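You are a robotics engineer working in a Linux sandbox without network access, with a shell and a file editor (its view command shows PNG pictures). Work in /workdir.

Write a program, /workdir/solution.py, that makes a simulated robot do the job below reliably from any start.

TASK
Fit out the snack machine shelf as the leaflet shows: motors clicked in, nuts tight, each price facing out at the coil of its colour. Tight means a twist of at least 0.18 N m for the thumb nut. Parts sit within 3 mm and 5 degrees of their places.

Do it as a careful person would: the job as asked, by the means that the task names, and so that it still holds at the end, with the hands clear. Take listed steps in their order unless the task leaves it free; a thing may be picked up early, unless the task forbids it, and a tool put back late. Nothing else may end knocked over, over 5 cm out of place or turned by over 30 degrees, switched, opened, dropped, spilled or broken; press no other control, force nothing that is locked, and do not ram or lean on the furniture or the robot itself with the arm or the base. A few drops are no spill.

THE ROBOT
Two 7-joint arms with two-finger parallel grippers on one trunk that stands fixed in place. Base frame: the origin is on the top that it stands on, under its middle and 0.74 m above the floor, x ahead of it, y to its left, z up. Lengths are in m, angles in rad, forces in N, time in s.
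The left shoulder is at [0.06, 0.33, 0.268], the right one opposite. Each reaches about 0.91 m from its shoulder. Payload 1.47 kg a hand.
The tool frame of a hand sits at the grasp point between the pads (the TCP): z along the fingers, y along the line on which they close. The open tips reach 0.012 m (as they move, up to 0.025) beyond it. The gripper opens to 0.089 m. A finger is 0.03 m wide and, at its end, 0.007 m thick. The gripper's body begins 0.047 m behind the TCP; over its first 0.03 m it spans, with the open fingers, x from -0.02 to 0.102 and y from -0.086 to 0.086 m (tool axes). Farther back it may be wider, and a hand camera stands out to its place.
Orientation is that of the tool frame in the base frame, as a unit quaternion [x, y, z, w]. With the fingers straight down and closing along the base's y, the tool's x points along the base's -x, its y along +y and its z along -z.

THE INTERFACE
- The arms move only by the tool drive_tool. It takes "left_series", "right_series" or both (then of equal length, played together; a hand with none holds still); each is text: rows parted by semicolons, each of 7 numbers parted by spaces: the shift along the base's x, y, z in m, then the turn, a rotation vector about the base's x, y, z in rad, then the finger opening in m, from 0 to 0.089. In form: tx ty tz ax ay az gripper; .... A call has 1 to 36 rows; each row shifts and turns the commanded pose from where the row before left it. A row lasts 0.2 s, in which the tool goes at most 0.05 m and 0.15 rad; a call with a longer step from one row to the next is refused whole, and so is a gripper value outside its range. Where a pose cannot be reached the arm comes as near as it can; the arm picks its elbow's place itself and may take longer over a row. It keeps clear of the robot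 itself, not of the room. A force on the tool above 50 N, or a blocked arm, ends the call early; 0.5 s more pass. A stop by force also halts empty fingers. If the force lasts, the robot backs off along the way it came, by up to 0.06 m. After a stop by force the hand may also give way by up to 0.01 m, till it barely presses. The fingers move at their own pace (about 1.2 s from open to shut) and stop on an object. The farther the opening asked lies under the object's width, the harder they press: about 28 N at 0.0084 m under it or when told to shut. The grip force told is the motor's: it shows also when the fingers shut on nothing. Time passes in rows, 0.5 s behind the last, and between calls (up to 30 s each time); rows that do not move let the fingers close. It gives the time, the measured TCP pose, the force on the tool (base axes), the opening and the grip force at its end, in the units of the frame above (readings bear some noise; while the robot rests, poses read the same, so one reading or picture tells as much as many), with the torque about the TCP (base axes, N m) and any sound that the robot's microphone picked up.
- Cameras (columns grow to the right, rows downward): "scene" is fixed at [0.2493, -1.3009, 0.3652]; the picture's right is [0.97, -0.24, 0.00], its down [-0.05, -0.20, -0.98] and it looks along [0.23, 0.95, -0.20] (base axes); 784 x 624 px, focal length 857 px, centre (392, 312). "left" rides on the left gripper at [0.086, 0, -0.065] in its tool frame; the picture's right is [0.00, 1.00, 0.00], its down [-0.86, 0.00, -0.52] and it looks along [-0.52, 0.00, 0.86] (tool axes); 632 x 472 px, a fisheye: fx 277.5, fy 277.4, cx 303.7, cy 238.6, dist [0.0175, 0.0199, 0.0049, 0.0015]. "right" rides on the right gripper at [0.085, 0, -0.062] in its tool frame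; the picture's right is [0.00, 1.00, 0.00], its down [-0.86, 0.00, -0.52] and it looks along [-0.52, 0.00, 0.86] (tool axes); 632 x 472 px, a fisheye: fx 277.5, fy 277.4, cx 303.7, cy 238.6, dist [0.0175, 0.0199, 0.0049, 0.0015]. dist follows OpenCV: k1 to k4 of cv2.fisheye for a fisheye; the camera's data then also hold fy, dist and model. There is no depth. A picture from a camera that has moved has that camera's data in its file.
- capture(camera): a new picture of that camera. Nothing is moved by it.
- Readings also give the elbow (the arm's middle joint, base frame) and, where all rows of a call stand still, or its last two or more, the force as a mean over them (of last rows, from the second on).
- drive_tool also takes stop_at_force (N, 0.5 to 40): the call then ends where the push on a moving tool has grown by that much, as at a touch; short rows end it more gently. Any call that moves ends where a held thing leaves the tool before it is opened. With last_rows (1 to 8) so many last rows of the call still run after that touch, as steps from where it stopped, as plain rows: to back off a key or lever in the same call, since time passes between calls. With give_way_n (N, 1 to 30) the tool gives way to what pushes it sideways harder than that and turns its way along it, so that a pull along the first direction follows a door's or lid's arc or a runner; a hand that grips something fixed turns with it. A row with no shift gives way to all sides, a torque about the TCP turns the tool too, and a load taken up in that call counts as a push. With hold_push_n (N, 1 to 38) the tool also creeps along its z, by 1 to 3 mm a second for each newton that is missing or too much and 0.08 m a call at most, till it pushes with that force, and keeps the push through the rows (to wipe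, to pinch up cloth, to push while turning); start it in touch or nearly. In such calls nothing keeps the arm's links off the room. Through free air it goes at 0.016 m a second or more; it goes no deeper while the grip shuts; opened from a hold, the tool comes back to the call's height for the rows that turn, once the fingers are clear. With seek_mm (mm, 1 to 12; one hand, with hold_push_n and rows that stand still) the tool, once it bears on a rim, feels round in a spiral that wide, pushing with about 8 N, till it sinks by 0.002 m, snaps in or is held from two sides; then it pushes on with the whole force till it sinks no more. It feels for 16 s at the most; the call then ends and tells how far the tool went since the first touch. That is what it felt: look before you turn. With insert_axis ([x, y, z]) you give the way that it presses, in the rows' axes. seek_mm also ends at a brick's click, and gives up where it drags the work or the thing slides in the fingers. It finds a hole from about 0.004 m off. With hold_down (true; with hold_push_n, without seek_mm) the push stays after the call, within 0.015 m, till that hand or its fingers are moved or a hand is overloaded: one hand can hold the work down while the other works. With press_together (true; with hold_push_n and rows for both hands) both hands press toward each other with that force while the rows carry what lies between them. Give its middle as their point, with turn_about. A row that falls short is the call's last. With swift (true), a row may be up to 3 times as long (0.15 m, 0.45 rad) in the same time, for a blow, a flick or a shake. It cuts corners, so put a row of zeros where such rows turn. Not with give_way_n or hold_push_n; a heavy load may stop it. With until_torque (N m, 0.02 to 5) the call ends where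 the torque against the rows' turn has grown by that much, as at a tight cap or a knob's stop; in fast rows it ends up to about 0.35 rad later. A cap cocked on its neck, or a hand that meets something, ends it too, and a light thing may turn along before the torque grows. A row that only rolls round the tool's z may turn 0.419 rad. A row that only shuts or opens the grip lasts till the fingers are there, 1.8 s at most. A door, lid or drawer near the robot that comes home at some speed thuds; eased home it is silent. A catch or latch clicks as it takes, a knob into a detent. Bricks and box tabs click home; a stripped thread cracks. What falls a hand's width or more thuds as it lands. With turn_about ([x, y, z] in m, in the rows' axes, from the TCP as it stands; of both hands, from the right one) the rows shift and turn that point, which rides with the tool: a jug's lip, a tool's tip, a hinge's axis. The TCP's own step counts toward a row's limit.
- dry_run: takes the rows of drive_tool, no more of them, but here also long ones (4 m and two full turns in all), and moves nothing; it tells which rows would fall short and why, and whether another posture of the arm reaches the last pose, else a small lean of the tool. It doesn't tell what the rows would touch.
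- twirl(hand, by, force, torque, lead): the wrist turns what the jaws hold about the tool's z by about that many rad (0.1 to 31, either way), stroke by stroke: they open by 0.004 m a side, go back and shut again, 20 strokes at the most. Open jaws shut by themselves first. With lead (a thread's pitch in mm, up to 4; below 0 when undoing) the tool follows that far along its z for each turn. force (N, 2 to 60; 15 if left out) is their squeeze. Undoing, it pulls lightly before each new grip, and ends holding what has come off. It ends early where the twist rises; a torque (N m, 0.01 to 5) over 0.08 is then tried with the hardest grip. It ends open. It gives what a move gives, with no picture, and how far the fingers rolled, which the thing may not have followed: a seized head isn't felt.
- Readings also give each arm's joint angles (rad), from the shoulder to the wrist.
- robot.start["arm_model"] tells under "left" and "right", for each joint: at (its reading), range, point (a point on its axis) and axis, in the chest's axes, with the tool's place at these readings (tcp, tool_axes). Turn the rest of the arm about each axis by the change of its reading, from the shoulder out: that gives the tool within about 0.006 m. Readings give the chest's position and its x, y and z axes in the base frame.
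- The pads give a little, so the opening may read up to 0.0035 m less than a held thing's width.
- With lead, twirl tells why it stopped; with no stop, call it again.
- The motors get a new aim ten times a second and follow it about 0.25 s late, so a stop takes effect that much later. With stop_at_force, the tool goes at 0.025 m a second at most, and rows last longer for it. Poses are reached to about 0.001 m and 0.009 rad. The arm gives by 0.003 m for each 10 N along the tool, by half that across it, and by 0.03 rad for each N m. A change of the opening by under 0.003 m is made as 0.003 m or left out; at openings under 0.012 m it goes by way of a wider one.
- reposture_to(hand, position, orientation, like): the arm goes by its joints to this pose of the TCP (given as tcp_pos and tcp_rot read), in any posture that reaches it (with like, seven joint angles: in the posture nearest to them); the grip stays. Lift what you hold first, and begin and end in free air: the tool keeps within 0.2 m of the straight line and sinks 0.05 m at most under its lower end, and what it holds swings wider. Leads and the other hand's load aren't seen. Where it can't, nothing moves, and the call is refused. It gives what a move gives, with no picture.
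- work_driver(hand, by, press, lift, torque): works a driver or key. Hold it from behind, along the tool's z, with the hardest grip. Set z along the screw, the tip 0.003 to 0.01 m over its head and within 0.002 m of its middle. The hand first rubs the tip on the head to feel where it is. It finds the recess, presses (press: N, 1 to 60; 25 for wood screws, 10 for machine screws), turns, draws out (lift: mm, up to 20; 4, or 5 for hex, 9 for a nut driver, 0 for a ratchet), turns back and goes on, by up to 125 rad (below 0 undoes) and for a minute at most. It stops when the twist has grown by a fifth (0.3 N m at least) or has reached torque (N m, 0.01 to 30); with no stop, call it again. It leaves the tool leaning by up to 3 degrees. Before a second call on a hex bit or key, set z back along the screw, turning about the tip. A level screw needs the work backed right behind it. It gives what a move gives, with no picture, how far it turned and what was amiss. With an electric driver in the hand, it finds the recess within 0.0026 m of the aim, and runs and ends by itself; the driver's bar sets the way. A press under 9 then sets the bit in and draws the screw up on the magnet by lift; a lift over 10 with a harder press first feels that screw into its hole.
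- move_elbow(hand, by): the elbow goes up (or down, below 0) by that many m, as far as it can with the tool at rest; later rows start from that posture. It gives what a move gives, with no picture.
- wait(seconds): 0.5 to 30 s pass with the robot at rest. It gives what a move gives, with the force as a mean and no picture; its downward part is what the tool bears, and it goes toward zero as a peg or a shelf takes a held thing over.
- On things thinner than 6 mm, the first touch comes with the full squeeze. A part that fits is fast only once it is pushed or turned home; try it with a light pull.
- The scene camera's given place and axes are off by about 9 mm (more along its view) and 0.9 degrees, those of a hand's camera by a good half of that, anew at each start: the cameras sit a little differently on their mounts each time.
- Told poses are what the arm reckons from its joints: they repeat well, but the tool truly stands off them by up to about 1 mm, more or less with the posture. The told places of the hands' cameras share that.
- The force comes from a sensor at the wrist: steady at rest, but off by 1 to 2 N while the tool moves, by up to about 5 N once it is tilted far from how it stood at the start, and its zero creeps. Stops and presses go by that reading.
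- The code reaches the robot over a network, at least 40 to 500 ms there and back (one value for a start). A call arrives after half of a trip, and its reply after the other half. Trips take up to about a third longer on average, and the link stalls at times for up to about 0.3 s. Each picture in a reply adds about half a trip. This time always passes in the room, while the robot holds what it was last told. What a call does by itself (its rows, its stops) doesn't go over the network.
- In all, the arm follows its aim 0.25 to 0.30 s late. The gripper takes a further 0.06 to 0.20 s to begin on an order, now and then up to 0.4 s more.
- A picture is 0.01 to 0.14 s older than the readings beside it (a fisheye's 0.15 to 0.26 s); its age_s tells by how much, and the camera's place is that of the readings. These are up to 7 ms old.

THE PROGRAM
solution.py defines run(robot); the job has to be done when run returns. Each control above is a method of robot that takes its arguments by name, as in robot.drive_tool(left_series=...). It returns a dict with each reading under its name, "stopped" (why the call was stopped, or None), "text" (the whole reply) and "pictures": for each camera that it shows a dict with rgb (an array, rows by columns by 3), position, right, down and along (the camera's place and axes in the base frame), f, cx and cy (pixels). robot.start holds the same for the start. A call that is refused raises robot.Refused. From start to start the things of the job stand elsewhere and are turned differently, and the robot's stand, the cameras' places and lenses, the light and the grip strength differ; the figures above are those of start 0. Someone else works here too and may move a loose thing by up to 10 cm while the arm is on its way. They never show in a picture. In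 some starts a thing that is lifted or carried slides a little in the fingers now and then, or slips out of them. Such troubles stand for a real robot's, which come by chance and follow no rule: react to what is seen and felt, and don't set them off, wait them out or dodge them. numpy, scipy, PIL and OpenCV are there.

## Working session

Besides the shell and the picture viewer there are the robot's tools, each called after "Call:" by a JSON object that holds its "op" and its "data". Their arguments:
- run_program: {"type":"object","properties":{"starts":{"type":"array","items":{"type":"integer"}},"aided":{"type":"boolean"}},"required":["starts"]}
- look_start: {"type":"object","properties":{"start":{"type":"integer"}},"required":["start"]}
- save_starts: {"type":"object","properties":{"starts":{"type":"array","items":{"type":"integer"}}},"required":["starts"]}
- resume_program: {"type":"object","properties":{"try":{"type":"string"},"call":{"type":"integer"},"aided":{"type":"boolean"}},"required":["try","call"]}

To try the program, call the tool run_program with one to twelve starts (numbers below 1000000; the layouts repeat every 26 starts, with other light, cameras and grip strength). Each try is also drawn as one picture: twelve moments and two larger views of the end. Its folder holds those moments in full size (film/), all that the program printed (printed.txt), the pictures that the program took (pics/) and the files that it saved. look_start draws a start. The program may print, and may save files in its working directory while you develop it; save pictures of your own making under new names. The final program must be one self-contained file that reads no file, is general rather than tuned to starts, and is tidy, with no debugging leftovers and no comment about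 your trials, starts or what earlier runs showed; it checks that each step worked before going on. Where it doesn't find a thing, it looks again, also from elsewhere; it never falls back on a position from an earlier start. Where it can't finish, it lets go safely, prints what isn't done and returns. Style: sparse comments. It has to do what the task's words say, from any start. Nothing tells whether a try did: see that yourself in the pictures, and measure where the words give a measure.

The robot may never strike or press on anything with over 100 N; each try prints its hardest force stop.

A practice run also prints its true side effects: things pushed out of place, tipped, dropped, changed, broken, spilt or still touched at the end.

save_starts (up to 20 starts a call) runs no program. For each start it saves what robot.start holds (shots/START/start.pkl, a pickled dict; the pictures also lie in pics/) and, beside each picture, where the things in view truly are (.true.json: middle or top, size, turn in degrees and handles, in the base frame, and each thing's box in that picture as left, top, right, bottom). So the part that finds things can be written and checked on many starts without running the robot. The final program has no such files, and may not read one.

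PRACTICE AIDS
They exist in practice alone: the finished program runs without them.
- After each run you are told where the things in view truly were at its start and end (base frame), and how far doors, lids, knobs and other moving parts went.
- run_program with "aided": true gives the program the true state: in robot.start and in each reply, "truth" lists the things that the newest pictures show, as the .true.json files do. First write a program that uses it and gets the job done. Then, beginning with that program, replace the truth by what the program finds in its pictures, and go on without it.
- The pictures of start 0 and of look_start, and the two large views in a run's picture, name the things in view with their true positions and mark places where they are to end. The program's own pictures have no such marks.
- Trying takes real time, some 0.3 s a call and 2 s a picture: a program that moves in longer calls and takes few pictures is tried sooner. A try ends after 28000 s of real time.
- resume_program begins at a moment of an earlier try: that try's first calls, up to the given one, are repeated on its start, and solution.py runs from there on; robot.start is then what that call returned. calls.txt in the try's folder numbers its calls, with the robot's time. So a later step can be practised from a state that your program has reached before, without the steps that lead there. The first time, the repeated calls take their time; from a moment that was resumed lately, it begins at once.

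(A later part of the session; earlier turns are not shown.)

```bash
cd /workdir && cat src/e_arm.py
```

```text
# ---------------------------------------------------------------- arms

class Snag(Exception):
    """A step did not go as planned."""


class Refusal(Snag):
    """The robot would not do it, and nothing moved."""


BALL = np.array([unit(v) for v in itertools.product((-1, 0, 1), repeat=3) if any(v)])
LINK_RADII = np.array([55, 50, 65, 65, 66, 54, 54, 54, 54, 50, 46, 46, 48, 60, 58, 50]) * MM
BERTH = 0.175, 0.21  # the least and the safe distance of a wrist from the other arm's column and upper arm
STRIDES = np.array([0.7, 0.6, 0.7, 0.7, 1.0, 1.0, 1.8])  # over longer ones the robot may pick a way of its own
RISES = np.array([0, 0.012, 0.024, 0.036, 0.05, 0.07, 0.09, 0.12, 0.16, 0.2, 0.25, 0.3])


def corners_of(boxes):
    return np.concatenate([boxes[:, [0, 1, 2], pick] for pick in itertools.product((0, 1), repeat=3)])


def boxes_gap(boxes, points, most=0.03):
    """The least distance from any of the boxes to any of the points, which are given as three rows."""
    boxes = boxes.astype(np.float32)
    for axis in range(3):
        points = points[:, (points[axis] > boxes[:, axis, 0].min() - most) & (points[axis] < boxes[:, axis, 1].max() + most)]
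    squares = sum(np.maximum(np.maximum(boxes[:, axis, :1] - points[axis], points[axis] - boxes[:, axis, 1:]), 0) ** 2
                  for axis in range(3))
    return float(squares.min(initial=most ** 2)) ** 0.5


def between(start, end, reach, swing=0.13):
    """Poses along a straight move, at most reach and swing apart."""
    step, roll = end[:3, 3] - start[:3, 3], untwist(end @ inv(start))[3:]
    count = int(max(1, np.ceil(norm(step) / reach), np.ceil(norm(roll) / swing)))
    return [frame(Rotation.from_rotvec(roll * s).as_matrix() @ start[:3, :3], start[:3, 3] + step * s)
            for s in np.arange(1, count + 1) / count]


def thinned(poses):
    """As few of some closely spaced poses as will do for rows."""
    rows = [poses[0]]
    for T, ahead in zip(poses[1:], poses[2:]):
        step = untwist(inv(rows[-1]) @ ahead)
        if norm(step[:3]) > 0.036 or norm(step[3:]) > 0.14:
            rows += between(rows[-1], T, 0.045, 0.145)
    return rows + between(rows[-1], poses[-1], 0.045, 0.145)


def alike(q0, q1):
    """Whether the arm gets from one posture to the other by itself, with no swing of its elbow or flip of its wrist."""
    return (np.abs(q0 - q1)[[2, 4, 6]] < (0.5, 1.2, 2.6)).all() and min(q0[5], q1[5]) > 0.25 and max(q0[3], q1[3]) < 2.9


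def shortest(joints, places, firsts, lasts, clear, tries):
    """The cheapest chain of postures whose legs prove clear. The first ones may begin it and the next end it, at a cost."""
    a, b, count = len(firsts), len(firsts) + len(lasts), len(joints)
    costs = np.zeros((count + 2, count + 2))
    costs[:count, :count] = 0.1 + norm(places[:, None] - places) + 0.1 * norm(joints[:, None] - joints)
    costs[:, :a] = costs[a:b] = 0
    costs[count, :a], costs[a:b, count + 1] = np.add(firsts, 0.1), np.add(lasts, 0.1)
    proven = set()
    for _ in range(tries):
        before, chain = dijkstra(costs, indices=count, return_predecessors=True)[1], [count + 1]
        while chain[0] >= 0 and chain[0] != count:
            chain.insert(0, before[chain[0]])
        if chain[0] < 0:
            break
        for leg in zip(chain[1:-2], chain[2:-1]):
            if leg not in proven and not clear(*joints[list(leg)]):
                costs[leg] = 0
                break
            proven.add(leg)
        else:
            return list(joints[chain[1:-1]])
    return None


class Surroundings:
    """What an arm has to keep clear of: points on things, the table top and the walls."""

    def __init__(self, points, column, floor, walls, posts):
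        self.points, self.floor, self.walls = np.vstack([points, column]).T.astype(np.float32, 'C'), floor, walls
        self.tree, self.posts = cKDTree(points), posts

    def berth(self, centres):
        wrist = np.concatenate([centres[:, -3:], 2 * centres[:, -1:] - centres[:, -2:-1]], 1)
        return norm(wrist[:, :, None] - self.posts).min((1, 2))

    def room_gap(self, points):
        return (self.walls[:, 2] - points[:, :2] @ self.walls[:, :2].T).min(initial=1.0)

    def gap(self, T, boxes, hull, most):
        hull, back = carry(T, hull), inv(T).astype(np.float32)
        gap = min(hull[:, 2].min() - self.floor, self.room_gap(hull))
        return gap if gap < 0 else min(gap, boxes_gap(boxes, back[:3, :3] @ self.points + back[:3, 3:], most))

    def hand_gap(self, T, opening, most=0.03):
        boxes = hand_boxes(opening)
        return self.gap(T, boxes, corners_of(boxes), most)

    def load_gap(self, T, kind, most=0.03):
        return self.gap(T, kind.bounds[None], kind.hull, most)

    def links_gap(self, centres):
        gaps = np.minimum(self.tree.query(centres, distance_upper_bound=0.2)[0], centres[..., 2] - self.floor)
        walls = (self.walls[:, 2] - centres[..., :2] @ self.walls[:, :2].T).min(-1, initial=1.0)
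        return (np.minimum(gaps, walls) - LINK_RADII).min(-1)


class Arm:
    def __init__(self, robot, state, name):
        self.robot, self.state, self.name = robot, state, name
        self.chain = Chain(state['arm_model'][name], frame(np.array(state['chest axes']).T, state['chest position']))
        self.aim, self.jaw, self.load = self.pose, min(self.read('opening'), 0.089), None
        self.column, self.camera, self.sounds = Thing(COLUMN, shift(*self.chain.shoulder[:2])), None, ''

    def read(self, key):
        return np.array(self.state[f'{self.name}_{key}'], float)

    @property
    def pose(self):
        return frame(Rotation.from_quat(self.read('tcp_rot')).as_matrix(), self.read('tcp_pos'))

    @property
    def joints(self):
        return self.read('joint angles')

    @property
    def hand(self):
        return Thing(hand_kind(int(round(self.read('opening') / MM))), self.pose)

    def posts(self, q=None):
        """Points along the column and, given a posture, the upper arm."""
        column = np.linspace(self.chain.shoulder * (1, 1, 0), self.chain.shoulder, 8)
        return column if q is None else np.vstack([column, np.linspace(column[-1], self.chain.forward(q)[1][0, 3], 8)])

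    def links(self, q):
        """The centres of balls that cover the arm; the last three are its wrist."""
        T, points, axes = self.chain.forward(q)
        shoulder, elbow, wrist, flange = points[:, 0], points[:, 3], points[:, 5], T[:, :3, 3] - 0.165 * T[:, :3, 2]
        upper = [shoulder + (points[:, 2] - shoulder) * along + axes[:, 1] * aside
                 for along, aside in ((0, 0.052), (0.3, 0.04), (0.45, 0), (0.8, 0))]
        inward = -self.chain.sense * axes[:, 4]
        bend = wrist + inward * 0.265
        fore = [elbow + (bend - elbow) * along - axes[:, 3] * aside
                for along, aside in ((0, 0), (0, 0.064), (0.5, 0.062), (1, 0.055), (1, 0))]
        fore += [wrist + inward * back - axes[:, 5] * aside for back, aside in ((0.19, 0), (0.13, 0.015), (0.07, 0.05), (0, 0.042))]
        return np.stack(upper + fore + [wrist, flange - 0.075 * T[:, :3, 2], flange], 1)

    def cloud(self, q):
        """Points on the hand and on the space round the links that the robot keeps the other arm out of."""
        balls = self.links(q)[0][:, None] + (LINK_RADII[:, None, None] + 0.02) * BALL
        boxes = hand_boxes(self.read('opening'))
        hand = boxes.mean(2)[:, None] + np.ptp(boxes, axis=2)[:, None] / 2 * np.sign(BALL)
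        return np.vstack([balls.reshape(-1, 3), carry(self.chain.forward(q)[0][0], hand.reshape(-1, 3))])

    def postures(self, goals, around=None):
        """The handiest joint angles for each tool pose and their cost, which is infinite out of reach."""
        goals = np.array(goals).reshape(-1, 4, 4)
        best, costs = np.zeros((len(goals), 7)), np.full(len(goals), np.inf)
        for swing, wrist in ((0, 0), (0, 1.3), (0, -1.3), (0.5, 0), (-0.5, 0), (0.85, 0.7), (-0.85, -0.7)):
            pending = np.flatnonzero(costs > 0.5 + 2 * abs(swing))
            if len(pending):
                q, found = self.chain.settle(goals[pending], self.chain.seeds(goals[pending], swing, wrist), 18)
                q[:, [0, 4, 6]] = wrap(q[:, [0, 4, 6]])
                gap = around.links_gap(self.links(q)) if around else 1.0
                cost = np.where(found & (gap > 0.012), self.strain(q) + 3 * np.exp(-np.abs(gap) / 0.025), np.inf)
                better = cost < costs[pending]
                best[pending[better]], costs[pending[better]] = q[better], cost[better]
        return best, costs

    def nearby(self, goal, q):
        """The joint angles for a tool pose in the same posture as q, if there are any."""
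        q, found = self.chain.settle(goal[None], q[None])
        return q[0] if found[0] and self.strain(q)[0] < np.inf else None

    def strain(self, q):
        room = self.chain.room(q)
        tight = np.maximum(1 - room / (0.3, 0.3, 0.3, 0.2, 0.5, 0.3, 0.55), 0)
        cost = (4 * (tight ** 2).sum(1) + 2 * np.abs(q[:, 2]) + 2 * q[:, 2] ** 2 + 0.3 * q[:, 4] ** 2
                + 4 * np.exp(-(q[:, 5] / 0.25) ** 2) + 2 * (q[:, 5] < 0) + 3 * np.maximum(1 - q[:, 3], 0))
        return np.where(room.min(1) > 0.05, cost, np.inf)

    def path(self, q0, q1):
        """Closely spaced joint angles from one posture to another, and the tool's poses there."""
        places = self.chain.forward(np.linspace(q0, q1, 5))[0][:, :3, 3]
        joints = np.linspace(q0, q1, int(max(norm(np.diff(places, axis=0)).sum() / 0.011, np.abs(q1 - q0).max() / 0.07)) + 2)
        return joints, self.chain.forward(joints)[0]

    def vias(self, q0, q1, level):
        """Postures scattered about the way between two others, and about the first if that is cramped."""
        random, count = np.random.default_rng(0), 150
        shares = np.clip(random.uniform((0, -0.7, -0.7), (1, 1.7, 1.7), (count, 3)), 0, 1)
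        seeds, scatter = q0 + (q1 - q0) * shares[:, (0, 1, 1, 1, 1, 1, 2)], random.uniform(0.2, 1, count)
        seeds[:, 6] += scatter * random.normal(0, 0.6, count)
        poses = self.chain.forward(seeds)[0]
        outward = poses[:, :2, 3] - self.chain.shoulder[:2]
        radius = np.abs(norm(outward) + scatter * random.normal(-0.04, 0.08, count) - 0.17) + 0.17
        poses[:, :2, 3] = self.chain.shoulder[:2] + unit(outward) * radius[:, None]
        poses[:, 2, 3] = level + 0.3 * random.uniform(0.3, 1, count) ** 2
        joints, found = self.chain.settle(poses, seeds, 12)
        joints = np.vstack([joints[found], q0 + random.normal(0, 0.45, (count * (self.strain(q0[None])[0] > 8), 7))])
        return joints[self.chain.room(joints).min(1) > 0.1]

    def route(self, around, start, q0, goal, q1, opening, load=None, squeeze=0.0):
        """Postures along a short clear way, the first above the start and the last above the goal.

        The load is a kind and its pose in the hand."""
        ends = np.array([start[:3, 3], goal[:3, 3]])
        margin = (0.016 + 0.05 * load[0].shape.radius if load and alike(q0, q1) else 0.022) - squeeze
        elbow_room = min(0.005, around.links_gap(self.links(q0))[0] - 0.003) - squeeze
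        berth = min(BERTH[1], around.berth(self.links([q0, q1])).min() - 0.006)

        def roomy(joints):
            centres = self.links(joints)
            return (around.links_gap(centres) > elbow_room) & (around.berth(centres) > berth)

        def free(T, most=np.inf):
            need = min(most, margin, 0.002 + 0.5 * norm(ends - T[:3, 3]).min())
            return (around.hand_gap(T, opening, 1.01 * need) > need
                    and (not load or around.load_gap(T @ load[1], load[0], 1.01 * need) > need))

        def clear(a, b):
            joints, poses = self.path(a, b)
            return all(free(poses[i]) for i in np.argsort((np.arange(len(poses)) * 0.382 + 0.5) % 1)) and roomy(joints).all()

        def above(T, q):
            poses, stops = np.array([moved(T, rise * Z) for rise in RISES]), []
            joints, found = self.chain.settle(poses, np.tile(q, (len(RISES), 1)))
            found = found & (self.chain.room(joints).min(1) > 0.01) & roomy(joints) | (RISES == 0)
            for T, q, rise, reached in zip(poses, joints, RISES, found):
                if reached and free(T):
                    stops.append((q, rise))
                elif not reached or stops and rise > 0.05 and not free(T, 0.003):
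                    break
            return stops

        firsts, lasts = above(start, q0), above(goal, q1)
        for wide in (False, True) if firsts and lasts else ():
            if wide:
                firsts, lasts, margin = firsts[::3], lasts[::3], min(margin, 0.016)
            nodes = [q for q, _ in firsts + lasts]
            if wide:
                vias = self.vias(q0, q1, ends[:, 2].min())
                vias = vias[roomy(vias)]
                nodes += [q for q, T in zip(vias, self.chain.forward(vias)[0]) if free(T)]
            found = shortest(np.array(nodes), self.chain.forward(nodes)[0][:, :3, 3],
                             [rise for _, rise in firsts], [rise for _, rise in lasts], clear, 500 if wide else 70)
            if found:
                return found
        return None

    def call(self, control, **arguments):
        try:
            self.state.update({'heard': None, **getattr(self.robot, control)(**arguments)})
        except self.robot.Refused as refusal:
            raise Refusal(refusal) from None
        self.sounds += self.state['heard'] or ''
        return self.state['stopped']

    def drive(self, poses, jaw=None, **options):
        """Plays tool poses as rows and tells why the call stopped, if it did."""
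        self.jaw = self.jaw if jaw is None else jaw
        stopped = None
        for first in range(0, len(poses), 36):
            rows = []
            for T in poses[first:first + 36]:
                rows.append([*(T[:3, 3] - self.aim[:3, 3]), *untwist(T @ inv(self.aim))[3:], self.jaw])
                self.aim = T
            series = '; '.join(' '.join(f'{v:.5f}' for v in row) for row in rows)
            stopped = self.call('drive_tool', **{self.name + '_series': series}, **options)
            if stopped:
                break
        self.catch_up(stopped or 'hold_push_n' in options)
        return stopped

    def catch_up(self, fully):
        lag = untwist(inv(self.aim) @ self.pose)
        if fully:
            self.aim = self.pose
        elif norm(self.read('wrist_force')) < 5:
            self.aim = self.aim @ twist(lag * (1 if norm(lag[:3]) > 0.0035 or norm(lag[3:]) > 0.035 else 0.15))

    def follow(self, poses, jaw=None):
        for _ in range(2):
            stopped = self.drive(poses, jaw)
            miss = untwist(inv(poses[-1]) @ self.pose)
            if stopped:
                raise Snag(stopped)
            if norm(miss[:3]) < 0.004 and norm(miss[3:]) < 0.04:
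                return
            if norm(miss[:3]) > 0.012:
                break
            poses = between(self.aim, poses[-1], 0.005)
        raise Snag('the arm fell short')

    def glide(self, goal, reach=0.03, jaw=None):
        self.follow(between(self.aim, goal, reach), jaw)

    def feel(self, goals, force, reach=0.004):
        """Moves through the goals until it touches something, and tells whether it did."""
        stopped = self.drive([T for a, b in zip([self.aim, *goals], goals) for T in between(a, b, reach)], stop_at_force=force)
        if stopped and 'force' not in stopped:
            raise Snag(stopped)
        return bool(stopped)

    def close_in(self, goal, way, last, force, beyond=0.0):
        """Feels its way to the goal, making up for its lag before the last stretch; tells how far short it stopped."""
        if not self.feel([moved(goal, -way * max(last + 0.006, 0.7 * (goal - self.aim)[:3, 3] @ way)), moved(goal, -way * (last + 0.004))], force):
            aim = goal @ inv(self.pose) @ self.aim
            self.feel([moved(aim, -way * last), moved(aim, way * beyond)], force, 0.002)
        return (goal - self.pose)[:3, 3] @ way

    def set_jaw(self, opening):
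        self.drive([self.aim], opening)

    def way(self, around, goal, q, jaw=None, squeeze=0.0):
        opening, load = max(jaw or 0, self.read('opening')), self.load and (self.load.kind, self.load.pose)
        return self.route(around, self.aim, self.joints, goal, q, opening, load, squeeze)

    def strays(self, around, knots):
        """Whether the links would come nearer to things than planned if the robot chose the elbow's place along the way."""
        q = self.chain.settle(self.chain.forward(knots[0])[0], self.joints[None], 30, range(7))[0]
        for a, b in zip(knots, knots[1:]):
            for planned, T in zip(*self.path(a, b)):
                q = self.chain.settle(T[None], q, 2, range(7))[0]
                if around.links_gap(self.links(q))[0] < min(0.03, around.links_gap(self.links(planned))[0] - 0.005):
                    return True
        return False

    def travel(self, around, goal, q, jaw=None, replans=2):
        knots = None if q is None else self.way(around, goal, q, jaw) or self.way(around, goal, q, jaw, 0.01)
        if knots is None:
            raise Snag('no clear way')
        tops = self.chain.forward(knots)[0]
        by_rows = self.load and alike(self.joints, q) and not self.strays(around, knots)
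        rows = between(self.aim, tops[0], 0.025)
        for first, last in zip(knots, knots[1:]):
            by_joints = not by_rows and np.abs(last - first).max() > 0.35
            stops = np.linspace(first, last, 2 + int(by_joints * (np.abs(last - first) / STRIDES).max()))
            for a, b in zip(stops, stops[1:]):
                poses = self.path(a, b)[1]
                if by_joints:
                    if rows and norm(untwist(inv(self.aim) @ rows[-1]) * (1, 1, 1, 0.1, 0.1, 0.1)) > 0.003:
                        self.follow(rows)
                    rows = []
                    if replans and np.abs(self.joints - a).max() > 0.7:
                        return self.travel(around, goal, q, jaw, replans - 1)
                    if self.reposture(poses[-1], b):
                        continue
                rows += thinned(poses)
        self.follow(rows + [tops[-1]] + between(tops[-1], goal, 0.025), jaw)

    def reposture(self, goal, q):
        try:
            stopped = self.call('reposture_to', hand=self.name, position=goal[:3, 3].tolist(), like=q.tolist(),
                                orientation=Rotation.from_matrix(goal[:3, :3]).as_quat().tolist())
        except Refusal:
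            return False
        self.aim = goal
        self.catch_up(stopped)
        if stopped:
            raise Snag(stopped)
        return True
```

```bash
cd /workdir && cat dev/t35.py dev/ck.py dev/z_dev.py dev/mk.sh dev/sum.sh; ls runs/032_start106 | head -60
```

```text
exec(open('/workdir/dev/ck.py').read())
DEV['echo']=False
cases=[('020_start1',329),('020_start4',270),('020_start7',281),('020_start7',325),('021_start40',396),('021_start40',417),('021_start40',443),('025_start65',404),('025_start65',446),('025_start68',349),('025_start68',390),('025_start58',357),('026_start75',341),('026_start75',393),('026_start76',342),('026_start72',270),('026_start74',360)]
for run,c in cases:
    d=load_ck(f'/workdir/runs/{run}/ck{c:04d}_snap.pkl',None,True)
    DEV['truth']=d['truth']; tb=d['job'].table; view=tb.views[-1]; arm=view.arm; thing=arm.load
    kind, down = thing.kind, -arm.pose[2, :3]
    search = Search([view], tb.known(thing), tb.sides, arm)
    k0 = search.judge(kind, thing.pose, STEADY)
    kept = clearly_better(search.slide(k0, down, (-1.5, 12), STEADY), k0)
    tr=[t for t in d['truth'] if kind.name.split()[0]+' snack' in t['name']][-1]
    def tw(t): return np.round(untwist(t.pose@inv(thing.pose))*np.array([1000]*3+[57.3]*3),1)
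    tl=lambda t: np.degrees(np.arccos((arm.pose@t.pose)[2,2]))
    print(run,c,kind.name[:3],'T%.0f'%tr['tilt'])
    for name,sy,piv in (('old',0.12,0),('a',0.015,0),('b',0.01,1)):
        spread = np.array([0.004, 0.0006, 0.004, 0.045, sy, 0.035])
        starts = [kept.pose] * 3 + [moved(turn(Y,a)@thing.pose, sag * down) for sag in np.linspace(0, 0.009, 10 if not piv else 4) for a in ((0,) if not piv else np.linspace(-0.15,0.15,7))]
        found = search.near(kind, starts, spread, np.maximum(spread / 6, STEADY))
        found = search.slide(found, X, (-4.5, 4.5), np.maximum(spread / 6, STEADY))
        print('    ',name,'%.0f'%found.merit,tw(found),'tilt %.1f'%tl(found), 'mid err',np.round((carry(arm.pose@found.pose,kind.shape.middle)-tr['centre'])*1000,1),flush=True)
import glob
for f in sorted(glob.glob('/workdir/src/[a-y]_*.py')): exec(compile(open(f).read(),f,'exec'))
exec(compile(open('/workdir/dev/z_dev.py').read(),'z_dev','exec'))
exec(open('/workdir/dev/lib.py').read().split("np.set_printoptions",1)[1].split('\n',1)[1])
DEV['echo']=True
def ck(run,pat,i=0,views=True):
    f=sorted(glob.glob(f'/workdir/runs/{run}/ck{pat}*.pkl'))[i]; d=load_ck(f,None,views); DEV['truth']=d['truth']; return d['job']


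# ================= development only
import io, os, pickle, sys, time, traceback
np.set_printoptions(suppress=True, precision=2, linewidth=200)
KINDS = {k.name: k for k in (SHELF, DIVIDER, MOTOR, COVER, NUT, LEAFLET, RACK, HOLDER, FULL_RACK, COLUMN, MAST, *COILS.values(), *TAGS.values())}
GRASPS = {id(g): (k.name, i) for k in KINDS.values() for i, g in enumerate(k.grasps)}
DEV = dict(calls=0, job=None, views=0, log=None, truth=[])
RESUME = None
cv2.setNumThreads(1)


class Pk(pickle.Pickler):
    def persistent_id(s, o):
        if isinstance(o, Kind): return 'k', o.name
        if isinstance(o, Grasp): return ('g',) + GRASPS[id(o)]
        if isinstance(o, Counted): return 'r',
        if isinstance(o, Chain): return 'c', o.name
        if isinstance(o, View) and s.short: return 'v', o.file, o.arm, o.camera, o.error
        if isinstance(o, Camera): return 'm', o.name, o.picture, o.error, o.doubt, o.wood
    def reducer_override(s, o):
        if isinstance(o, type) and o.__name__ in ('Job', 'Table', 'Arm', 'Thing', 'Hold', 'Errand'): return eval, ('__import__("builtins").DEVG["%s"]' % o.__name__,)
        return NotImplemented
import builtins; builtins.DEVG = globals()


def load_view(file, arm, camera, error):
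    d = pickle.load(open(file, 'rb')); v = View.__new__(View)
    v.camera, v.arm, v.opening, v.told, v.error, v.layers, v.file = camera, arm, d['opening'], d['told'], error, {}, file
    v.other_hand = Thing(hand_kind(d['hand'][0]), d['hand'][1]) if 'hand' in d else Thing(hand_kind(89), shift(0, 0, 5))
    v.image = cv2.imdecode(d['png'], 1); v.name = os.path.basename(file)[:-4]
    wood = camera.wood; camera.wood = d['wood']; develop(v, np.zeros(len(camera.rays), bool)); camera.wood = wood
    return v


def load_ck(file, robot=None, views=True):
    start = pickle.load(open(os.path.dirname(file) + '/model.pkl', 'rb')); cams = {}; memo = {}
    class Up(pickle.Unpickler):
        def persistent_load(s, p):
            if p[0] == 'k': return KINDS[p[1]]
            if p[0] == 'g': return KINDS[p[1]].grasps[min(p[2], len(KINDS[p[1]].grasps) - 1)]
            if p[0] == 'r': return robot
            if p[0] == 'c':
                c = Chain(start['arm_model'][p[1]], frame(np.array(start['chest axes']).T, start['chest position'])); c.name = p[1]; return c
            if p[0] == 'v':
                if p[1] not in memo: memo[p[1]] = load_view(os.path.dirname(file) + '/../' + p[1], *p[2:]) if views else None
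                return memo[p[1]]
            if p[0] == 'm':
                if p[1] not in cams:
                    c = cams[p[1]] = Camera(dict(p[2], rgb=np.zeros((472, 632, 3)))); c.name, c.picture, c.error, c.doubt, c.wood = p[1:]
                return cams[p[1]]
    d = Up(open(file, 'rb')).load(); tb = d['job'].table; tb.__dict__.setdefault('floor', 0.0); tb.__dict__.setdefault('stands', [t for t in tb.things if t.kind in (RACK, HOLDER)]); d['job'].__dict__.setdefault('errands', [])
    for t in tb.things: t.__dict__.setdefault('refits', 0); t.__dict__.setdefault('checked', t.seat is not None)
    for a in tb.arms.values(): a.__dict__.setdefault('sounds', '')
    return d


def log(*a):
    if DEV['log']: print('%d t%.0f c%.0f' % (DEV['calls'], DEV['job'].table.state['time'] if DEV['job'] else 0, time.process_time()), *a, file=DEV['log'], flush=True)
    elif DEV.get('echo'): print(*a)


def checkpoint(tag, **extra):
    if not DEV['log']: return
    st = DEV['job'].table.state; keep = {k: st.pop(k) for k in ('pictures', 'arm_model') if k in st}
    p = Pk(open('ck%04d_%s.pkl' % (DEV['calls'], tag), 'wb')); p.short = True
    p.dump(dict(job=DEV['job'], truth=DEV['truth'], **extra)); st.update(keep)


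def pstr(T): return '%s r%s' % (np.round(T[:3, 3] * 1000, 1).tolist(), np.round(np.degrees(Rotation.from_matrix(T[:3, :3]).as_rotvec()), 1).tolist())


def vs_truth(thing):
    want = {'red coil': 'red snack', 'yellow coil': 'yellow snack', 'green coil': 'green snack', 'motor': 'coil motor', 'rack of dividers': 'rack'}.get(thing.kind.name, thing.kind.name)
    c = [t for t in DEV['truth'] if want in t['name'] and not (want == 'divider' and 'rack' in t['name'])]
    if not c or thing.arm: return ''
    t = min(c, key=lambda t: norm(thing.middle - t['centre']))
    return 'ERR %s yaw%.0f tilt %.0f/%.0f' % (np.round((thing.middle - t['centre']) * 1000).tolist(), np.degrees(wrap(heading(thing.pose) - np.radians(t['yaw']))), np.degrees(np.arccos(np.clip(thing.pose[2, 2], -1, 1))), t['tilt'])


class Counted:
    def __init__(s, robot): s.robot, s.start, s.Refused = robot, robot.start, robot.Refused
    def __getattr__(s, name):
        def call(**a):
            DEV['calls'] += 1
            try: r = getattr(s.robot, name)(**a)
            except s.Refused as e:
                log('  !', name, 'REFUSED', str(e)[:200]); raise
            for t in r.get('truth') or []:
                DEV['truth'] = [u for u in DEV['truth'] if u['name'] != t['name'] or norm(np.subtract(u['centre'], t['centre'])) > 0.012] + [t]
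            h = a.get('hand') or ('left' if 'left_series' in a else 'right' if 'right_series' in a else None)
            if h:
                log('  .', name[:5], h[0], '%dr' % (a.get(h + '_series', '').count(';') + 1), {k: v for k, v in a.items() if k in ('stop_at_force', 'seek_mm', 'hold_push_n')} or '', np.round(np.array(r[h + '_tcp_pos']) * 1000, 1).tolist(), 'F', r[h + '_wrist_force'], 'op %.1f' % (r[h + '_opening'] * 1000), r.get('heard') or '', (r['stopped'] or '')[:110], r['text'].split('chest axes')[-1].split('\n', 1)[-1].replace('\n', '|')[:150] if name == 'twirl' or 'seek_mm' in a else '')
            return r
        return call


def spy(cls, name, after):
    f = getattr(cls, name)
    def g(s, *a, **k):
        try: r = f(s, *a, **k)
        except Snag as e:
            if not getattr(e, 'told', 0): log('SNAG in', name, e)
            e.told = 1; raise
        after(s, r, *a); return r
    setattr(cls, name, g)


def before(cls, name, pre):
    f = getattr(cls, name)
    def g(s, *a, **k):
        pre(s, *a); return f(s, *a, **k)
    setattr(cls, name, g)


_camera = Camera.__init__
def _cam(s, picture): _camera(s, picture); s.picture = {k: v for k, v in picture.items() if k != 'rgb'}
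Camera.__init__ = _cam


def _snap(s, v, arm):
    if not DEV['log']: return
    arm.camera.name = arm.name; v.file = os.path.basename(os.getcwd()) + '/v%04d.pkl' % DEV['calls']
    pickle.dump(dict(png=cv2.imencode('.png', v.image)[1], told=v.told, hand=(int(round(s.other(arm).read('opening') / MM)), v.other_hand.pose), opening=v.opening, wood=arm.camera.wood), open('../' + v.file, 'wb'))
    log('snap', arm.name); checkpoint('snap')


def held_err(t): return vs_truth(Thing(t.kind, t.placed))
def desc(t): return 'None' if t is None else '%s m%.0f l%.0f e%.2f c%.2f x%.0f %s %s' % (t.kind.name, t.merit, getattr(t, 'lead', -1), t.edge_share, t.colour_share, t.extent, 'TILTED' if t.tilted else '', vs_truth(t) or pstr(t.pose))
def gidx(h): return '%s g%d c%.1f gape%.0f back%.0f' % (h.arm.name, GRASPS[id(h.grasp)][1], h.cost, h.gape * 1000, h.back * 1000)
spy(Table, 'snap', _snap)
spy(Table, 'search', lambda s, r, *a: log('search', desc(r)))
spy(Table, 'calibrate', lambda s, r, *a: log('calibrate %.2f' % r, vs_truth(s.shelf), [np.round(a.camera.error * 1000, 1).tolist() for a in s.arms.values()]))
spy(Table, 'refit', lambda s, r, t, v: log('refit', r, t.kind.name, pstr(t.pose @ inv(DEV['was'])).split(' r')[1], np.round((t.middle - carry(DEV['was'], t.kind.shape.middle)) * 1000, 1), vs_truth(t)))
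before(Table, 'refit', lambda s, t, v: DEV.update(was=t.pose))
before(Table, 'gauge_load', lambda s, v, *a: DEV.update(was=v.arm.load.pose))
spy(Table, 'gauge_load', lambda s, r, v, side=None: log('gauge_load', 'SIDE' if side else '', np.round((v.arm.load.middle - carry(DEV['was'], v.arm.load.kind.shape.middle)) * 1000, 1), pstr(v.arm.load.pose @ inv(DEV['was'])).split(' r')[1], held_err(v.arm.load)))
before(Table, 'gauge_shelf', lambda s, v: DEV.update(was=s.shelf.pose))
spy(Table, 'gauge_shelf', lambda s, r, v: log('gauge_shelf %.2f' % (lambda a, b: a / (b + 1))(*sight(s.shelf, v, s.known()).support()), pstr(inv(DEV['was']) @ s.shelf.pose), 'view', np.round(v.error[:3] * 1000, 1)))
spy(Table, 'follow_stands', lambda s, r: log('stands', *[t.kind.name + ' ' + vs_truth(t) for t in s.stands]))
spy(Table, 'lose', lambda s, r, t, *a: log('LOSE', t.kind.name))
spy(Job, 'plan', lambda s, r, *a: log('PLAN', r[0].kind.name, 'final' if r[1] else 'rest', 'pick', gidx(r[0].pick), 'put', gidx(r[0].put), 'lift%.0f' % (r[0].put.lift * 1000), 'ONWARD %s %s' % (gidx(r[0].put.onward), pstr(r[0].put.pose)) if r[0].put.onward else ''))
spy(Errand, 'lower', lambda s, r, *a: log('lower short %.1f' % (r[1] * 1000), 'off', np.round((s.arm.pose - r[0])[:3, 3] @ s.table.shelf.pose[:3, :3] * 1000, 1)))
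Job.done = property(lambda s: len(STEPS) - len(s.pending()))
before(Job, 'attempt', lambda s, *a: (log('ATTEMPT', s.done, a[0].name), checkpoint('try%02d' % s.done)))
spy(Table, 'inspect', lambda s, r, t: log('inspect', desc(r), 'off', np.round((r.middle - t.middle) @ s.shelf.pose[:3, :3] * 1000, 1), pstr(inv(t.pose) @ r.pose).split(' r')[1]))
for _c, _names in ((Errand, 'size_up take take_over bring set_down insert tighten let_go give_up fit'), (Table, 'verify look'), (Job, 'attempt prepare recover find_lost')):
    for _n in _names.split():
        if hasattr(_c, _n): spy(_c, _n, lambda *a: None)
DROP = {}
ONLY = None
if ONLY: STEPS[:] = [STEPS[i] for i in ONLY]
def _drop(e):
    if DROP.get(e.kind.name, 0) > 0 and not e.returns and e.put is not e.pick:
        DROP[e.kind.name] -= 1; a = e.arm; log('FORCED DROP', e.kind.name)
        a.glide(moved(a.aim, 0.06 * Z)); away = unit((e.put.tool - a.aim)[:3, 3] * (1, 1, 0))
        T = moved(a.aim, np.random.uniform(0.02, 0.1) * away)
        if e.table.around(a).hand_gap(T, 0.04) > 0.01: a.glide(T)
        a.set_jaw(0.04); a.set_jaw(0.0); raise Snag('dropped')
before(Errand, 'bring', _drop)
_job = Job.__init__
def _init(s, robot):
    if RESUME:
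        ck = load_ck(RESUME, robot); s.__dict__.update(ck['job'].__dict__); DEV['truth'] = ck['truth']
        s.table.state.update({k: v for k, v in robot.start.items() if k != 'pictures'}); s.prepare = lambda: None
        Job.prepare = lambda s: None; del s.prepare
        DEV['calls'] = int(os.path.basename(RESUME)[2:6]); open('model.pkl', 'wb').write(open(os.path.dirname(RESUME) + '/model.pkl', 'rb').read())
    else:
        _job(s, robot); pickle.dump({k: v for k, v in robot.start.items() if k != 'pictures'}, open('model.pkl', 'wb'))
        for a in s.table.arms.values(): a.chain.name = a.name
    DEV['job'] = s
Job.__init__ = _init
_run = run
def run(robot):
    DEV['log'] = open('log.txt', 'w'); DEV['truth'] = list(robot.start.get('truth') or [])
    try: _run(Counted(robot))
    except Exception: log(traceback.format_exc()); print(traceback.format_exc()[-500:])
    import resource
    log('END done', DEV['job'].done, 'MB', resource.getrusage(0).ru_maxrss // 1024); checkpoint('end')
#!/bin/bash
cd /workdir; cat src/[a-y]_*.py dev/z_dev.py > solution.py
[ -n "$1" ] && echo "RESUME = '/workdir/$1'" >> solution.py
python3 -m py_compile solution.py
#!/bin/bash
# compact per-run summary
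for r in "$@"; do echo -n "$(basename $r): "; awk '/ATTEMPT/{k=substr($6,1,3); if($8!="")k=substr($6,1,1)"tag"; else if($7=="coil")k=substr($6,1,1)"coil"; if($5!=n){printf " |%s",k; n=$5}} /PLAN/{printf " %s", ($0~/final/)?"F":"r"} /lower short/{ if($6>2.3) printf " %s",$6 } /SIDE/{printf " S"} /seek_mm/{printf " k"} /inspect/{printf "i"} /SNAG/{printf " [%s:%s %s %s@%s]",$6,$(NF-2),$(NF-1),$NF,$1} /END/{print " END",$2,$3,$8}' n=-1 $r/log.txt; done
calls.txt
ck0007_snap.pkl
ck0012_snap.pkl
ck0016_snap.pkl
ck0021_snap.pkl
ck0024_snap.pkl
ck0028_snap.pkl
ck0032_snap.pkl
ck0036_snap.pkl
ck0041_snap.pkl
ck0047_snap.pkl
ck0052_snap.pkl
ck0061_snap.pkl
ck0067_snap.pkl
ck0072_snap.pkl
ck0072_try00.pkl
ck0077_snap.pkl
ck0085_snap.pkl
ck0099_snap.pkl
ck0099_try01.pkl
ck0107_snap.pkl
ck0115_snap.pkl
ck0129_snap.pkl
ck0129_try02.pkl
ck0133_snap.pkl
ck0144_snap.pkl
ck0152_try03.pkl
ck0158_snap.pkl
ck0168_snap.pkl
ck0174_try03.pkl
ck0178_snap.pkl
ck0186_snap.pkl
ck0196_try04.pkl
ck0201_snap.pkl
ck0212_snap.pkl
ck0236_snap.pkl
ck0240_snap.pkl
ck0252_try05.pkl
ck0262_snap.pkl
ck0270_snap.pkl
ck0278_snap.pkl
ck0278_try06.pkl
ck0286_snap.pkl
ck0294_snap.pkl
ck0302_snap.pkl
ck0302_try07.pkl
ck0311_snap.pkl
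ck0319_snap.pkl
ck0327_snap.pkl
ck0327_try08.pkl
ck0332_snap.pkl
ck0340_snap.pkl
ck0348_snap.pkl
ck0348_try09.pkl
ck0353_snap.pkl
ck0361_snap.pkl
ck0378_snap.pkl
ck0378_try10.pkl
ck0383_snap.pkl
ck0391_snap.pkl
```

```bash
cd /workdir && cat src/g_find.py | sed -n 1,400p
```

```text
# ---------------------------------------------------------------- finding things

WORK_AREA = (-0.3, -1.0), (1.05, 0.65)
# Per colour, against the table's: warmth, its rise with shade, its spread, greenness, its spread, range of lightness.
PALETTE = np.array([
    (0.0, 0.28, 0.035, 0.002, 0.012, -0.3, 0.15), (-0.27, 0.04, 0.03, -0.03, 0.01, -1.9, -0.35),
    (-0.2, 0.03, 0.035, -0.03, 0.01, -2.2, -1.0), (-0.065, 0.07, 0.035, -0.01, 0.012, -0.7, -0.05),
    (-0.23, 0.13, 0.04, -0.02, 0.014, -0.5, 0.15), (-0.17, 0.15, 0.05, -0.02, 0.014, -0.5, 0.25),
    (0.0, 0.2, 0.06, 0.01, 0.014, -1.0, 0.1), (-0.95, 0.2, 0.13, -0.115, 0.02, -1.4, -0.2),
    (0.85, 0.0, 0.11, -0.36, 0.05, -1.4, -0.4), (1.0, 0.0, 0.13, 0.36, 0.06, -1.1, -0.2),
    (-0.03, 0.0, 0.1, 0.46, 0.08, -1.5, -0.4)], np.float32)


def tints(pixels, wood):
    """How well each pixel matches each colour, as eight times its log odds against the best."""
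    r, g, b = np.log((pixels + 10) / (wood + 10)).astype(np.float32).T[:, :, None]
    warm, rise, warm_spread, green, green_spread, low, high = PALETTE.T
    light = (r + g + b) / 3
    blur = 1 + np.clip(-light, 0, 1.2)
    off = (((r - b - warm + rise * np.maximum(light, -1.2)) / (warm_spread * blur)) ** 2
           + ((g - (r + b) / 2 - green) / (green_spread * blur)) ** 2
           + ((light - np.clip(light, low, high)) / 0.25) ** 2)
    odds = -4 * np.log1p(off / 5) - 0.5 * np.log(warm_spread * green_spread * (high - low + 0.5))
    odds[:, GREY] = np.maximum(odds[:, GREY], odds[:, STEEL] - 0.5)  # grey looks colder where it faces the lamps
    return np.clip(8 * (odds - odds.max(1, keepdims=True)), -127, 0).astype(np.int8)


def grain(image):
    """The strength and direction of edges as the cosine and sine of twice their angle, sharp to blurred."""
    gx, gy = (cv2.Sobel(image, cv2.CV_32F, *order, scale=0.25) for order in ((1, 0), (0, 1)))
    xx, yy, xy = (gx * gx).sum(2), (gy * gy).sum(2), (gx * gy).sum(2)
    field = np.dstack([xx - yy, 2 * xy]) / (xx + yy + 250)[..., None]
    field = cv2.resize(field, None, fx=0.5, fy=0.5, interpolation=cv2.INTER_AREA)
    return [(cv2.GaussianBlur(field, (0, 0), blur) * blur).reshape(-1, 2).astype(np.float16) for blur in (0.8, 1.8, 4)]


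def ground(view, height=0.0):
    """Where each ray of a view meets a level plane."""
    T = view.pose
    rays = view.camera.rays @ T[:3, :3].T
    return T[:2, 3] + rays[:, :2] * ((height - T[2, 3]) / np.minimum(rays[:, 2:], -0.01))


def develop(view, bare):
    """Reads a view's colours against those of the table, which may show in the bare cells."""
    pixels = cv2.resize(view.image, None, fx=0.5, fy=0.5, interpolation=cv2.INTER_AREA).reshape(-1, 3).astype(np.float32)
    r, g, b = np.log(pixels + 10).T
    wooden = bare & (pixels[:, 1] > 110) & (np.abs(r - b - 0.33) < 0.17) & (np.abs(g - (r + b) / 2 - 0.04) < 0.08)
    if wooden.sum() > 2500 or view.camera.wood is None:
        view.camera.wood = np.median(pixels[wooden if wooden.any() else bare], axis=0)
    view.tints, view.edges = tints(pixels, view.camera.wood), grain(view.image)


def overhead(view, grid):
    """For a level grid of points: their cells in a view, their distances and the edges there as seen from above."""
    P = carry(inv(view.pose), grid).astype(np.float32)
    pixels = view.camera.project(P)
    cells = view.camera.cells(pixels)
    across = np.sqrt(view.edges[0][cells] @ np.complex64((1, 1j)))
    dy, dx = ((d @ np.complex64((1, -1j)) * across).real for d in np.gradient(pixels, axis=(0, 1)))
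    return cells, norm(P), np.abs(across) ** 2 * np.exp(2j * np.arctan2(dy, dx))


def table_sides(views, bases):
    """The four sides of the table top, each as an outward normal and its distance from the origin."""
    step = 0.005
    grid = np.dstack(np.meshgrid(np.arange(-0.6, 1.5, step), np.arange(-1.5, 1.2, step), 0.0))
    votes, field, weight = 0, 0, 0.1
    for view in views:
        cells, far, edges = overhead(view, grid)
        odds, trust = view.tints / 8, (view.scenery([])[1][cells] != UNSEEN) / far ** 2
        votes = votes + trust * np.tanh((odds[:, WOOD] - np.delete(odds, [WOOD, IVORY, GREY], 1).max(1)) / 2)[cells]
        field, weight = field + trust * edges, weight + trust
    rows, columns = np.nonzero(np.abs(field / weight)[5:-5, 5:-5] > 0.05) + np.array([[5], [5]])
    points, field, wooden = grid[rows, columns, :2], (field / weight)[rows, columns], votes / weight > 0.3

    def side(normal):
        right, up = np.round(4 * normal).astype(int)
        strength = np.clip((field * np.conj(normal @ (1, 1j)) ** 2).real, 0, 0.16) * wooden[rows - up, columns - right]
        profile = np.convolve(np.bincount(((points @ normal + 2.5) * 1000).astype(int), strength, 5000), np.ones(12), 'same')
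        profile[:int(((bases @ normal).max() + 2.54) * 1000)] = 0
        last = np.flatnonzero(profile >= 0.45 * profile.max()).max()
        return *normal, (last - 30 + profile[last - 30:last + 1].argmax()) / 1000 - 2.5, profile.max()

    options = np.array([[side(n) for n in ring(1, 4, phase=phase)] for phase in np.arange(0, 1, 1 / 120)])
    return options[options[..., 3].sum(1).argmax(), :, :3]


def within(sides, points, margin=0.0):
    return (points[..., :2] @ sides[:, :2].T < sides[:, 2] - margin).all(-1)


def nudged(poses, centre, steps):
    """Poses shifted and turned, each about its own copy of a point."""
    turns = Rotation.from_rotvec(steps[:, 3:]).as_matrix()
    arms, out = poses[:, :3, :3] @ centre, poses.copy()
    out[:, :3, :3] = turns @ poses[:, :3, :3]
    out[:, :3, 3] += steps[:, :3] + arms - out[:, :3, :3] @ centre
    return out


def apart(kind, A, B):
    """How far two poses of a kind differ, as the largest shift of its corners."""
    corners = corners_of(kind.bounds[None])
    return min(norm(carry(A, corners) - carry(B @ twin, corners)).max() for twin in kind.twins)


def outlines(view, depth, colour):
    """The cells along the edges of known things."""
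    depth, colour = (a.reshape(view.camera.grid_shape) for a in (depth, colour))
    jumps = [cv2.morphologyEx(a, cv2.MORPH_GRADIENT, np.ones((2, 2), np.uint8)) for a in (depth, colour)]
    return ((jumps[0] > 0.04 * depth) | (jumps[1] > 0)).ravel()


class Search:
    """Looks for one more thing in some views, given the others. A wary search takes no edge of theirs for its own."""

    def __init__(self, views, others, sides, arm=None, wary=False):
        self.views, self.others, self.sides, self.arm = views, others, sides, arm
        self.random, self.layers = np.random.default_rng(0), []
        for view in views:
            depth, colour = view.scenery(others)
            known = (colour != UNSEEN) & ((depth < 9) | within(sides, ground(view)))
            behind = np.take_along_axis(view.tints, np.where(known, colour, 0)[:, None].astype(int), 1)
            gain = np.tanh((view.tints - np.maximum(behind, -32).astype(np.float32)) / 24) * known[:, None]
            if wary:
                gain[depth < 9, GREY] *= 0.3
                depth[outlines(view, depth, colour)] = 0
            self.layers.append((view, depth, gain.astype(np.float16)))

    def seeds(self, kind, heights, count, near=None):
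        """Places where the kind's colour shows and is not yet accounted for."""
        step = kind.mark_size / 3
        low, high = WORK_AREA if near is None else (near[:2] - 0.16, near[:2] + 0.16)
        grid = np.stack(np.meshgrid(heights, *(np.arange(a, b, step) for a, b in zip(low, high)), indexing='ij'), -1)
        points = grid.reshape(-1, 3)[:, [1, 2, 0]]
        total, weight = np.zeros(len(points)), np.full(len(points), 3.0)
        for view, depth, gain in self.layers:
            P = carry(inv(view.pose), points)
            cells = view.camera.cells(view.camera.project(P))
            trust = (norm(P) < depth[cells] + 0.004) / (norm(P) ** 2 + 0.05)
            total, weight = total + trust * np.maximum(gain[cells, kind.colour], 0), weight + trust
        merit = (within(self.sides, points) * (total / weight) ** 2).reshape(grid.shape[:3])
        merit = np.array([cv2.GaussianBlur(level, (0, 0), 1.3) for level in merit]).ravel()
        found = []
        while len(found) < count and merit.max() > (0.15 * found[0][1] if found else 0.002):
            found.append((points[merit.argmax()], merit.max()))
            merit[norm(points - found[-1][0]) < 1.5 * kind.mark_size] = -1
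        return [point for point, _ in found]

    def traces(self, kind, rest, count, near=None):
        """Poses at which the edges of the kind's top show, for things that are much like the table in colour."""
        step, points = 0.003, carry(rest, kind.shape.points)
        top = points[:, 2] > points[:, 2].max() - 0.5 * MM
        height, runs = points[top, 2].mean(), kind.shape.tangents[top] @ rest[:3, :3].T
        low, high = (WORK_AREA if near is None else (near[:2] - 0.25, near[:2] + 0.25))
        grid = np.dstack(np.meshgrid(*(np.arange(a, b, step) for a, b in zip(low, high)), height))
        field, weight = 0, 3.0
        for view, depth, _ in self.layers:
            cells, far, lines = overhead(view, grid)
            trust = (far < depth[cells]) / (far ** 2 + 0.05)
            field, weight = field + trust * lines, weight + trust
        field = field / weight * within(self.sides, grid)
        radius = int(norm(points[:, :2]).max() / step) + 2
        best, yaws, found = np.full(field.shape, -np.inf), np.zeros(field.shape), []
        for yaw in np.radians(np.arange(0, 360, 4)):
            columns, rows = np.round(carry(turn(Z, yaw), points[top])[:, :2] / step).astype(int).T + radius
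            stencil = np.zeros((2 * radius + 1, 2 * radius + 1), complex)
            np.add.at(stencil, (rows, columns), -(unit(runs) @ (1, 1j, 0) * np.exp(1j * yaw)) ** 2)
            merit = sum(cv2.filter2D(part(field).astype(np.float32), -1, part(stencil).astype(np.float32))
                        for part in (np.real, np.imag))
            yaws[merit > best], best = yaw, np.maximum(merit, best)
        for _ in range(count):
            row, column = np.unravel_index(best.argmax(), best.shape)
            centre = planar(*grid[row, column, :2], yaws[row, column])
            found += [centre @ turn(Z, half) @ rest for half in (0, np.pi)]
            best[max(row - 3, 0):row + 4, max(column - 3, 0):column + 4] = -1
        return found

    def rough(self, kind, poses, slack):
        """A quick merit for many poses, blind to what a thing hides of itself."""
        shape, merit = kind.shape, np.zeros(len(poses))
        every, each = len(shape.patches) // 110 + 1, len(shape.points) // 110 + 1
        faces, colours = shape.patches[::every], shape.patch_colours[::every]
        lines = np.vstack([shape.points[::each], shape.wire[::2]])
        tangents = np.vstack([shape.tangents[::each], shape.wire_runs[::2]])
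        points = np.vstack([faces, lines, lines + tangents * 2 * MM]).astype(np.float32)
        sides, sharp = shape.sides[::each], shape.sharp[::each]
        for view, depth, gain in self.layers:
            T = (view.origin(self.arm) @ poses).astype(np.float32)
            eye = -np.einsum('nd,ndk->nk', T[:, :3, 3], T[:, :3, :3])
            P = points @ T[:, :3, :3].transpose(0, 2, 1) + T[:, None, :3, 3]
            far, pixels = np.sqrt(np.einsum('nkd,nkd->nk', P, P)), view.camera.project(P)
            cells = view.camera.cells(pixels[:, :-len(lines)])
            seen = far[:, :-len(lines)] < depth[cells] + 0.004
            a, b = len(faces), len(faces) + len(lines)
            facing = np.maximum(eye @ shape.patch_normals[::every].T - (faces * shape.patch_normals[::every]).sum(1), 0)
            area = facing / far[:, :a] ** 3 * every * (2 * shape.step * view.camera.focal[0]) ** 2
            turned = sum(eye @ n.T > (n * shape.points[::each]).sum(1) for n in (sides[:, 0], sides[:, 1]))
            length = np.c_[np.where(turned == 1, 1, 0.4 * (turned == 2) * sharp) * each * shape.step,
                           np.full((len(poses), len(shape.wire[::2])), 0.012)] / (2 * MM)
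            u, v = np.moveaxis(pixels[:, b:] - pixels[:, a:b], -1, 0)
            field = view.edges[np.searchsorted((1.5, 5), slack * view.camera.focal[0] / np.median(far[:, 0]))][cells[:, a:]]
            match = ((v * v - u * u) * field[..., 0] - 2 * u * v * field[..., 1]) / (np.hypot(u, v) + 1e-6)
            merit += (0.004 / kind.mark_size * (seen[:, :a] * area * gain[cells[:, :a], colours]).sum(1)
                      + (seen[:, a:] * length * match).sum(1)) * view.weight(kind, T)
        return merit

    def climb(self, kind, poses, spread, keep):
        """Random ascent from many poses; gives the best ones that differ from each other."""
        slack = max(spread[:3].max(), 0.5 * spread[3:].max() * kind.shape.radius)
        merit = np.concatenate([self.rough(kind, poses[i:i + 500], slack) for i in range(0, len(poses), 500)])
        scales = np.geomspace(1, 0.0006 / slack, int(2.6 * np.log(slack / 0.0004)) + 1)
        for scale, count in zip(scales, np.geomspace(90, 10, len(scales))):
            poses = self.distinct(kind, poses, merit, max(count, keep))
            tries = int(np.clip(300 / len(poses), 10, 40))
            steps = self.random.normal(size=(len(poses), tries, 6)) * spread * scale
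            steps[:, 0] = 0
            trials = nudged(np.repeat(poses, tries, 0), kind.mark, steps.reshape(-1, 6))
            merit = self.rough(kind, trials, slack * scale).reshape(len(poses), tries)
            poses, merit = trials[np.arange(len(poses)) * tries + merit.argmax(1)], merit.max(1)
        return self.distinct(kind, poses, merit, keep)

    @staticmethod
    def distinct(kind, poses, merit, count):
        marks = corners_of(kind.bounds[None])[[0, 3, 5, 6]] if len(kind.twins) < 3 else np.array([(0, 0, 0), (0, 0, 0.02)])
        marks = marks @ poses[:, :3, :3].transpose(0, 2, 1) + poses[:, None, :3, 3]
        chosen, merit = [], merit.copy()
        while len(chosen) < count and merit.max() > -np.inf:
            chosen.append(merit.argmax())
            merit[norm(marks - marks[chosen[-1]]).max(1) < min(0.35 * kind.mark_size, 0.012)] = -np.inf
        return poses[chosen]

    def judge(self, kind, pose, freedom, reaches=(3, 2, 1.5)):
        """Fits a thing to the edges; gives it with its merit and the share of its edges and colour that show."""
        thing = Thing(kind, pose)
        thing.arm = self.arm
        sightings = [Sighting(thing, view, depth) for view, depth, _ in self.layers]
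        fit(sightings, {thing: freedom}, reaches)
        sums = np.zeros(4)
        for s, (view, depth, gain) in zip(sightings, self.layers):
            T = view.seen(thing)
            cells, depths, colours = view.camera.cast(kind.shape.solids, T)
            front = depths < depth[cells] + 0.002
            sums += np.r_[s.support(), 4 * gain[cells[front], colours[front]].sum(dtype=float), 4 * front.sum()] * view.weight(kind, T)
        thing.merit = sums[0] - 0.3 * sums[1] + 0.004 / kind.mark_size * sums[2]
        thing.edge_share, thing.colour_share, thing.extent = sums[0] / (sums[1] + 8), sums[2] / (sums[3] + 30), sums[1]
        return thing

    def near(self, kind, poses, spread, freedom, keep=3):
        """The likeliest thing near any of the poses."""
        things = [self.judge(kind, pose, freedom) for pose in [*self.climb(kind, np.array(poses), spread, keep), poses[0]]]
        return max(things, key=lambda t: t.merit)

    def slide(self, thing, axis, span, freedom):
        """Settles a thing along an axis on which its long edges tell nothing."""
        kind, steps = thing.kind, np.arange(span[0], span[1] + 0.1, 1.5) * MM
        trials = [self.judge(kind, moved(thing.pose, step * axis), freedom, (2, 1.5)) for step in steps]
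        merits = np.array([t.merit for t in trials])
        weights = np.exp((merits - merits.max()) / (2 + 0.015 * abs(merits.max())))
        best = trials[merits.argmax()]
        along = np.array([(t.middle - best.middle) @ axis for t in trials])
        return self.judge(kind, moved(best.pose, np.average(along, weights=weights * (np.abs(along) < 4 * MM)) * axis), freedom, (2, 1.5))

    def buried(self, kind, pose):
        points = carry(pose, kind.shape.patches[::5])
        return any(t.kind.shape.inside(carry(inv(t.placed), points)).mean() > 0.2 for t in self.others)

    def best(self, kind, poses, spread, freedom):
        """The same, with its lead over the ways to mistake it."""
        first = self.near(kind, poses, spread, freedom, 4)
        others = [moved(T, (0, 0, kind.foot(first.pose) - kind.foot(T))) for T in first.pose @ np.reshape(kind.mixups, (-1, 4, 4))]
        others = self.climb(kind, np.array(others), spread / 3, len(others)) if others else []
        things = sorted([first] + [self.judge(kind, pose, freedom) for pose in others], key=lambda t: -t.merit)
        things[0].lead = things[0].merit - (things[1].merit if things[1:] else 0)
        return things[0]

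    def guesses(self, kind, rests, near, lifts=(0,)):
        if kind.colour == GREY:
            poses = [pose for rest in rests for lift in lifts for pose in self.traces(kind, moved(rest, lift * Z), 30, near)]
            return [pose for pose in poses if not self.buried(kind, pose)], 0.004, 0.03
        heights = np.unique(np.round([carry(rest, kind.mark)[2] + lift for rest in rests for lift in lifts], 2))
        step = np.clip(0.012 / kind.shape.radius, 0.12, 0.3)
        poses = [planar(*seed[:2], yaw) @ moved(rest, (*-mark[:2], min(lifts, key=lambda lift: abs(mark[2] + lift - seed[2]))))
                 for seed in self.seeds(kind, heights, 4, near) for yaw in np.arange(0, 2 * np.pi / len(kind.twins), step)
                 for rest in rests for mark in [carry(rest, kind.mark)]]
        return poses, 0.3 * kind.mark_size, 0.7 * step

    def lying(self, kind, rests, near=None, shelf=None):
        """The likeliest thing of a kind that lies in one of the given ways, on the table or on the shelf."""
        poses, slack, swing = self.guesses(kind, rests, near)
        if shelf:
            poses = [moved(T, FLOOR * MM * Z * (np.abs(carry(inv(shelf.pose) @ T, kind.shape.middle)[:2]) < (0.11, 0.125)).all())
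                     for T in poses]
        return self.best(kind, poses, np.array([slack, slack, 0, 0, 0, swing]), LYING) if poses else None

    def tumbled(self, kind, near, lying):
        """The likeliest thing of a kind in any pose, as when it has fallen onto others."""
        poses, slack, swing = self.guesses(kind, kind.rests, near, (0.01, 0.03, 0.05))
        poses = np.repeat([*poses, *[lying.pose] * 20] if lying else poses, 4, axis=0)
        if not len(poses):
            return None
        poses = nudged(poses, kind.mark, self.random.normal(size=(len(poses), 6)) * (0, 0, 0.004, 0.3, 0.3, 0))
        found = self.best(kind, poses, np.array([slack, slack, slack, 0.15, 0.15, max(swing, 0.1)]), FREE)
        found.tilted = True
        return found if kind.foot(found.pose) > -0.003 else None
```

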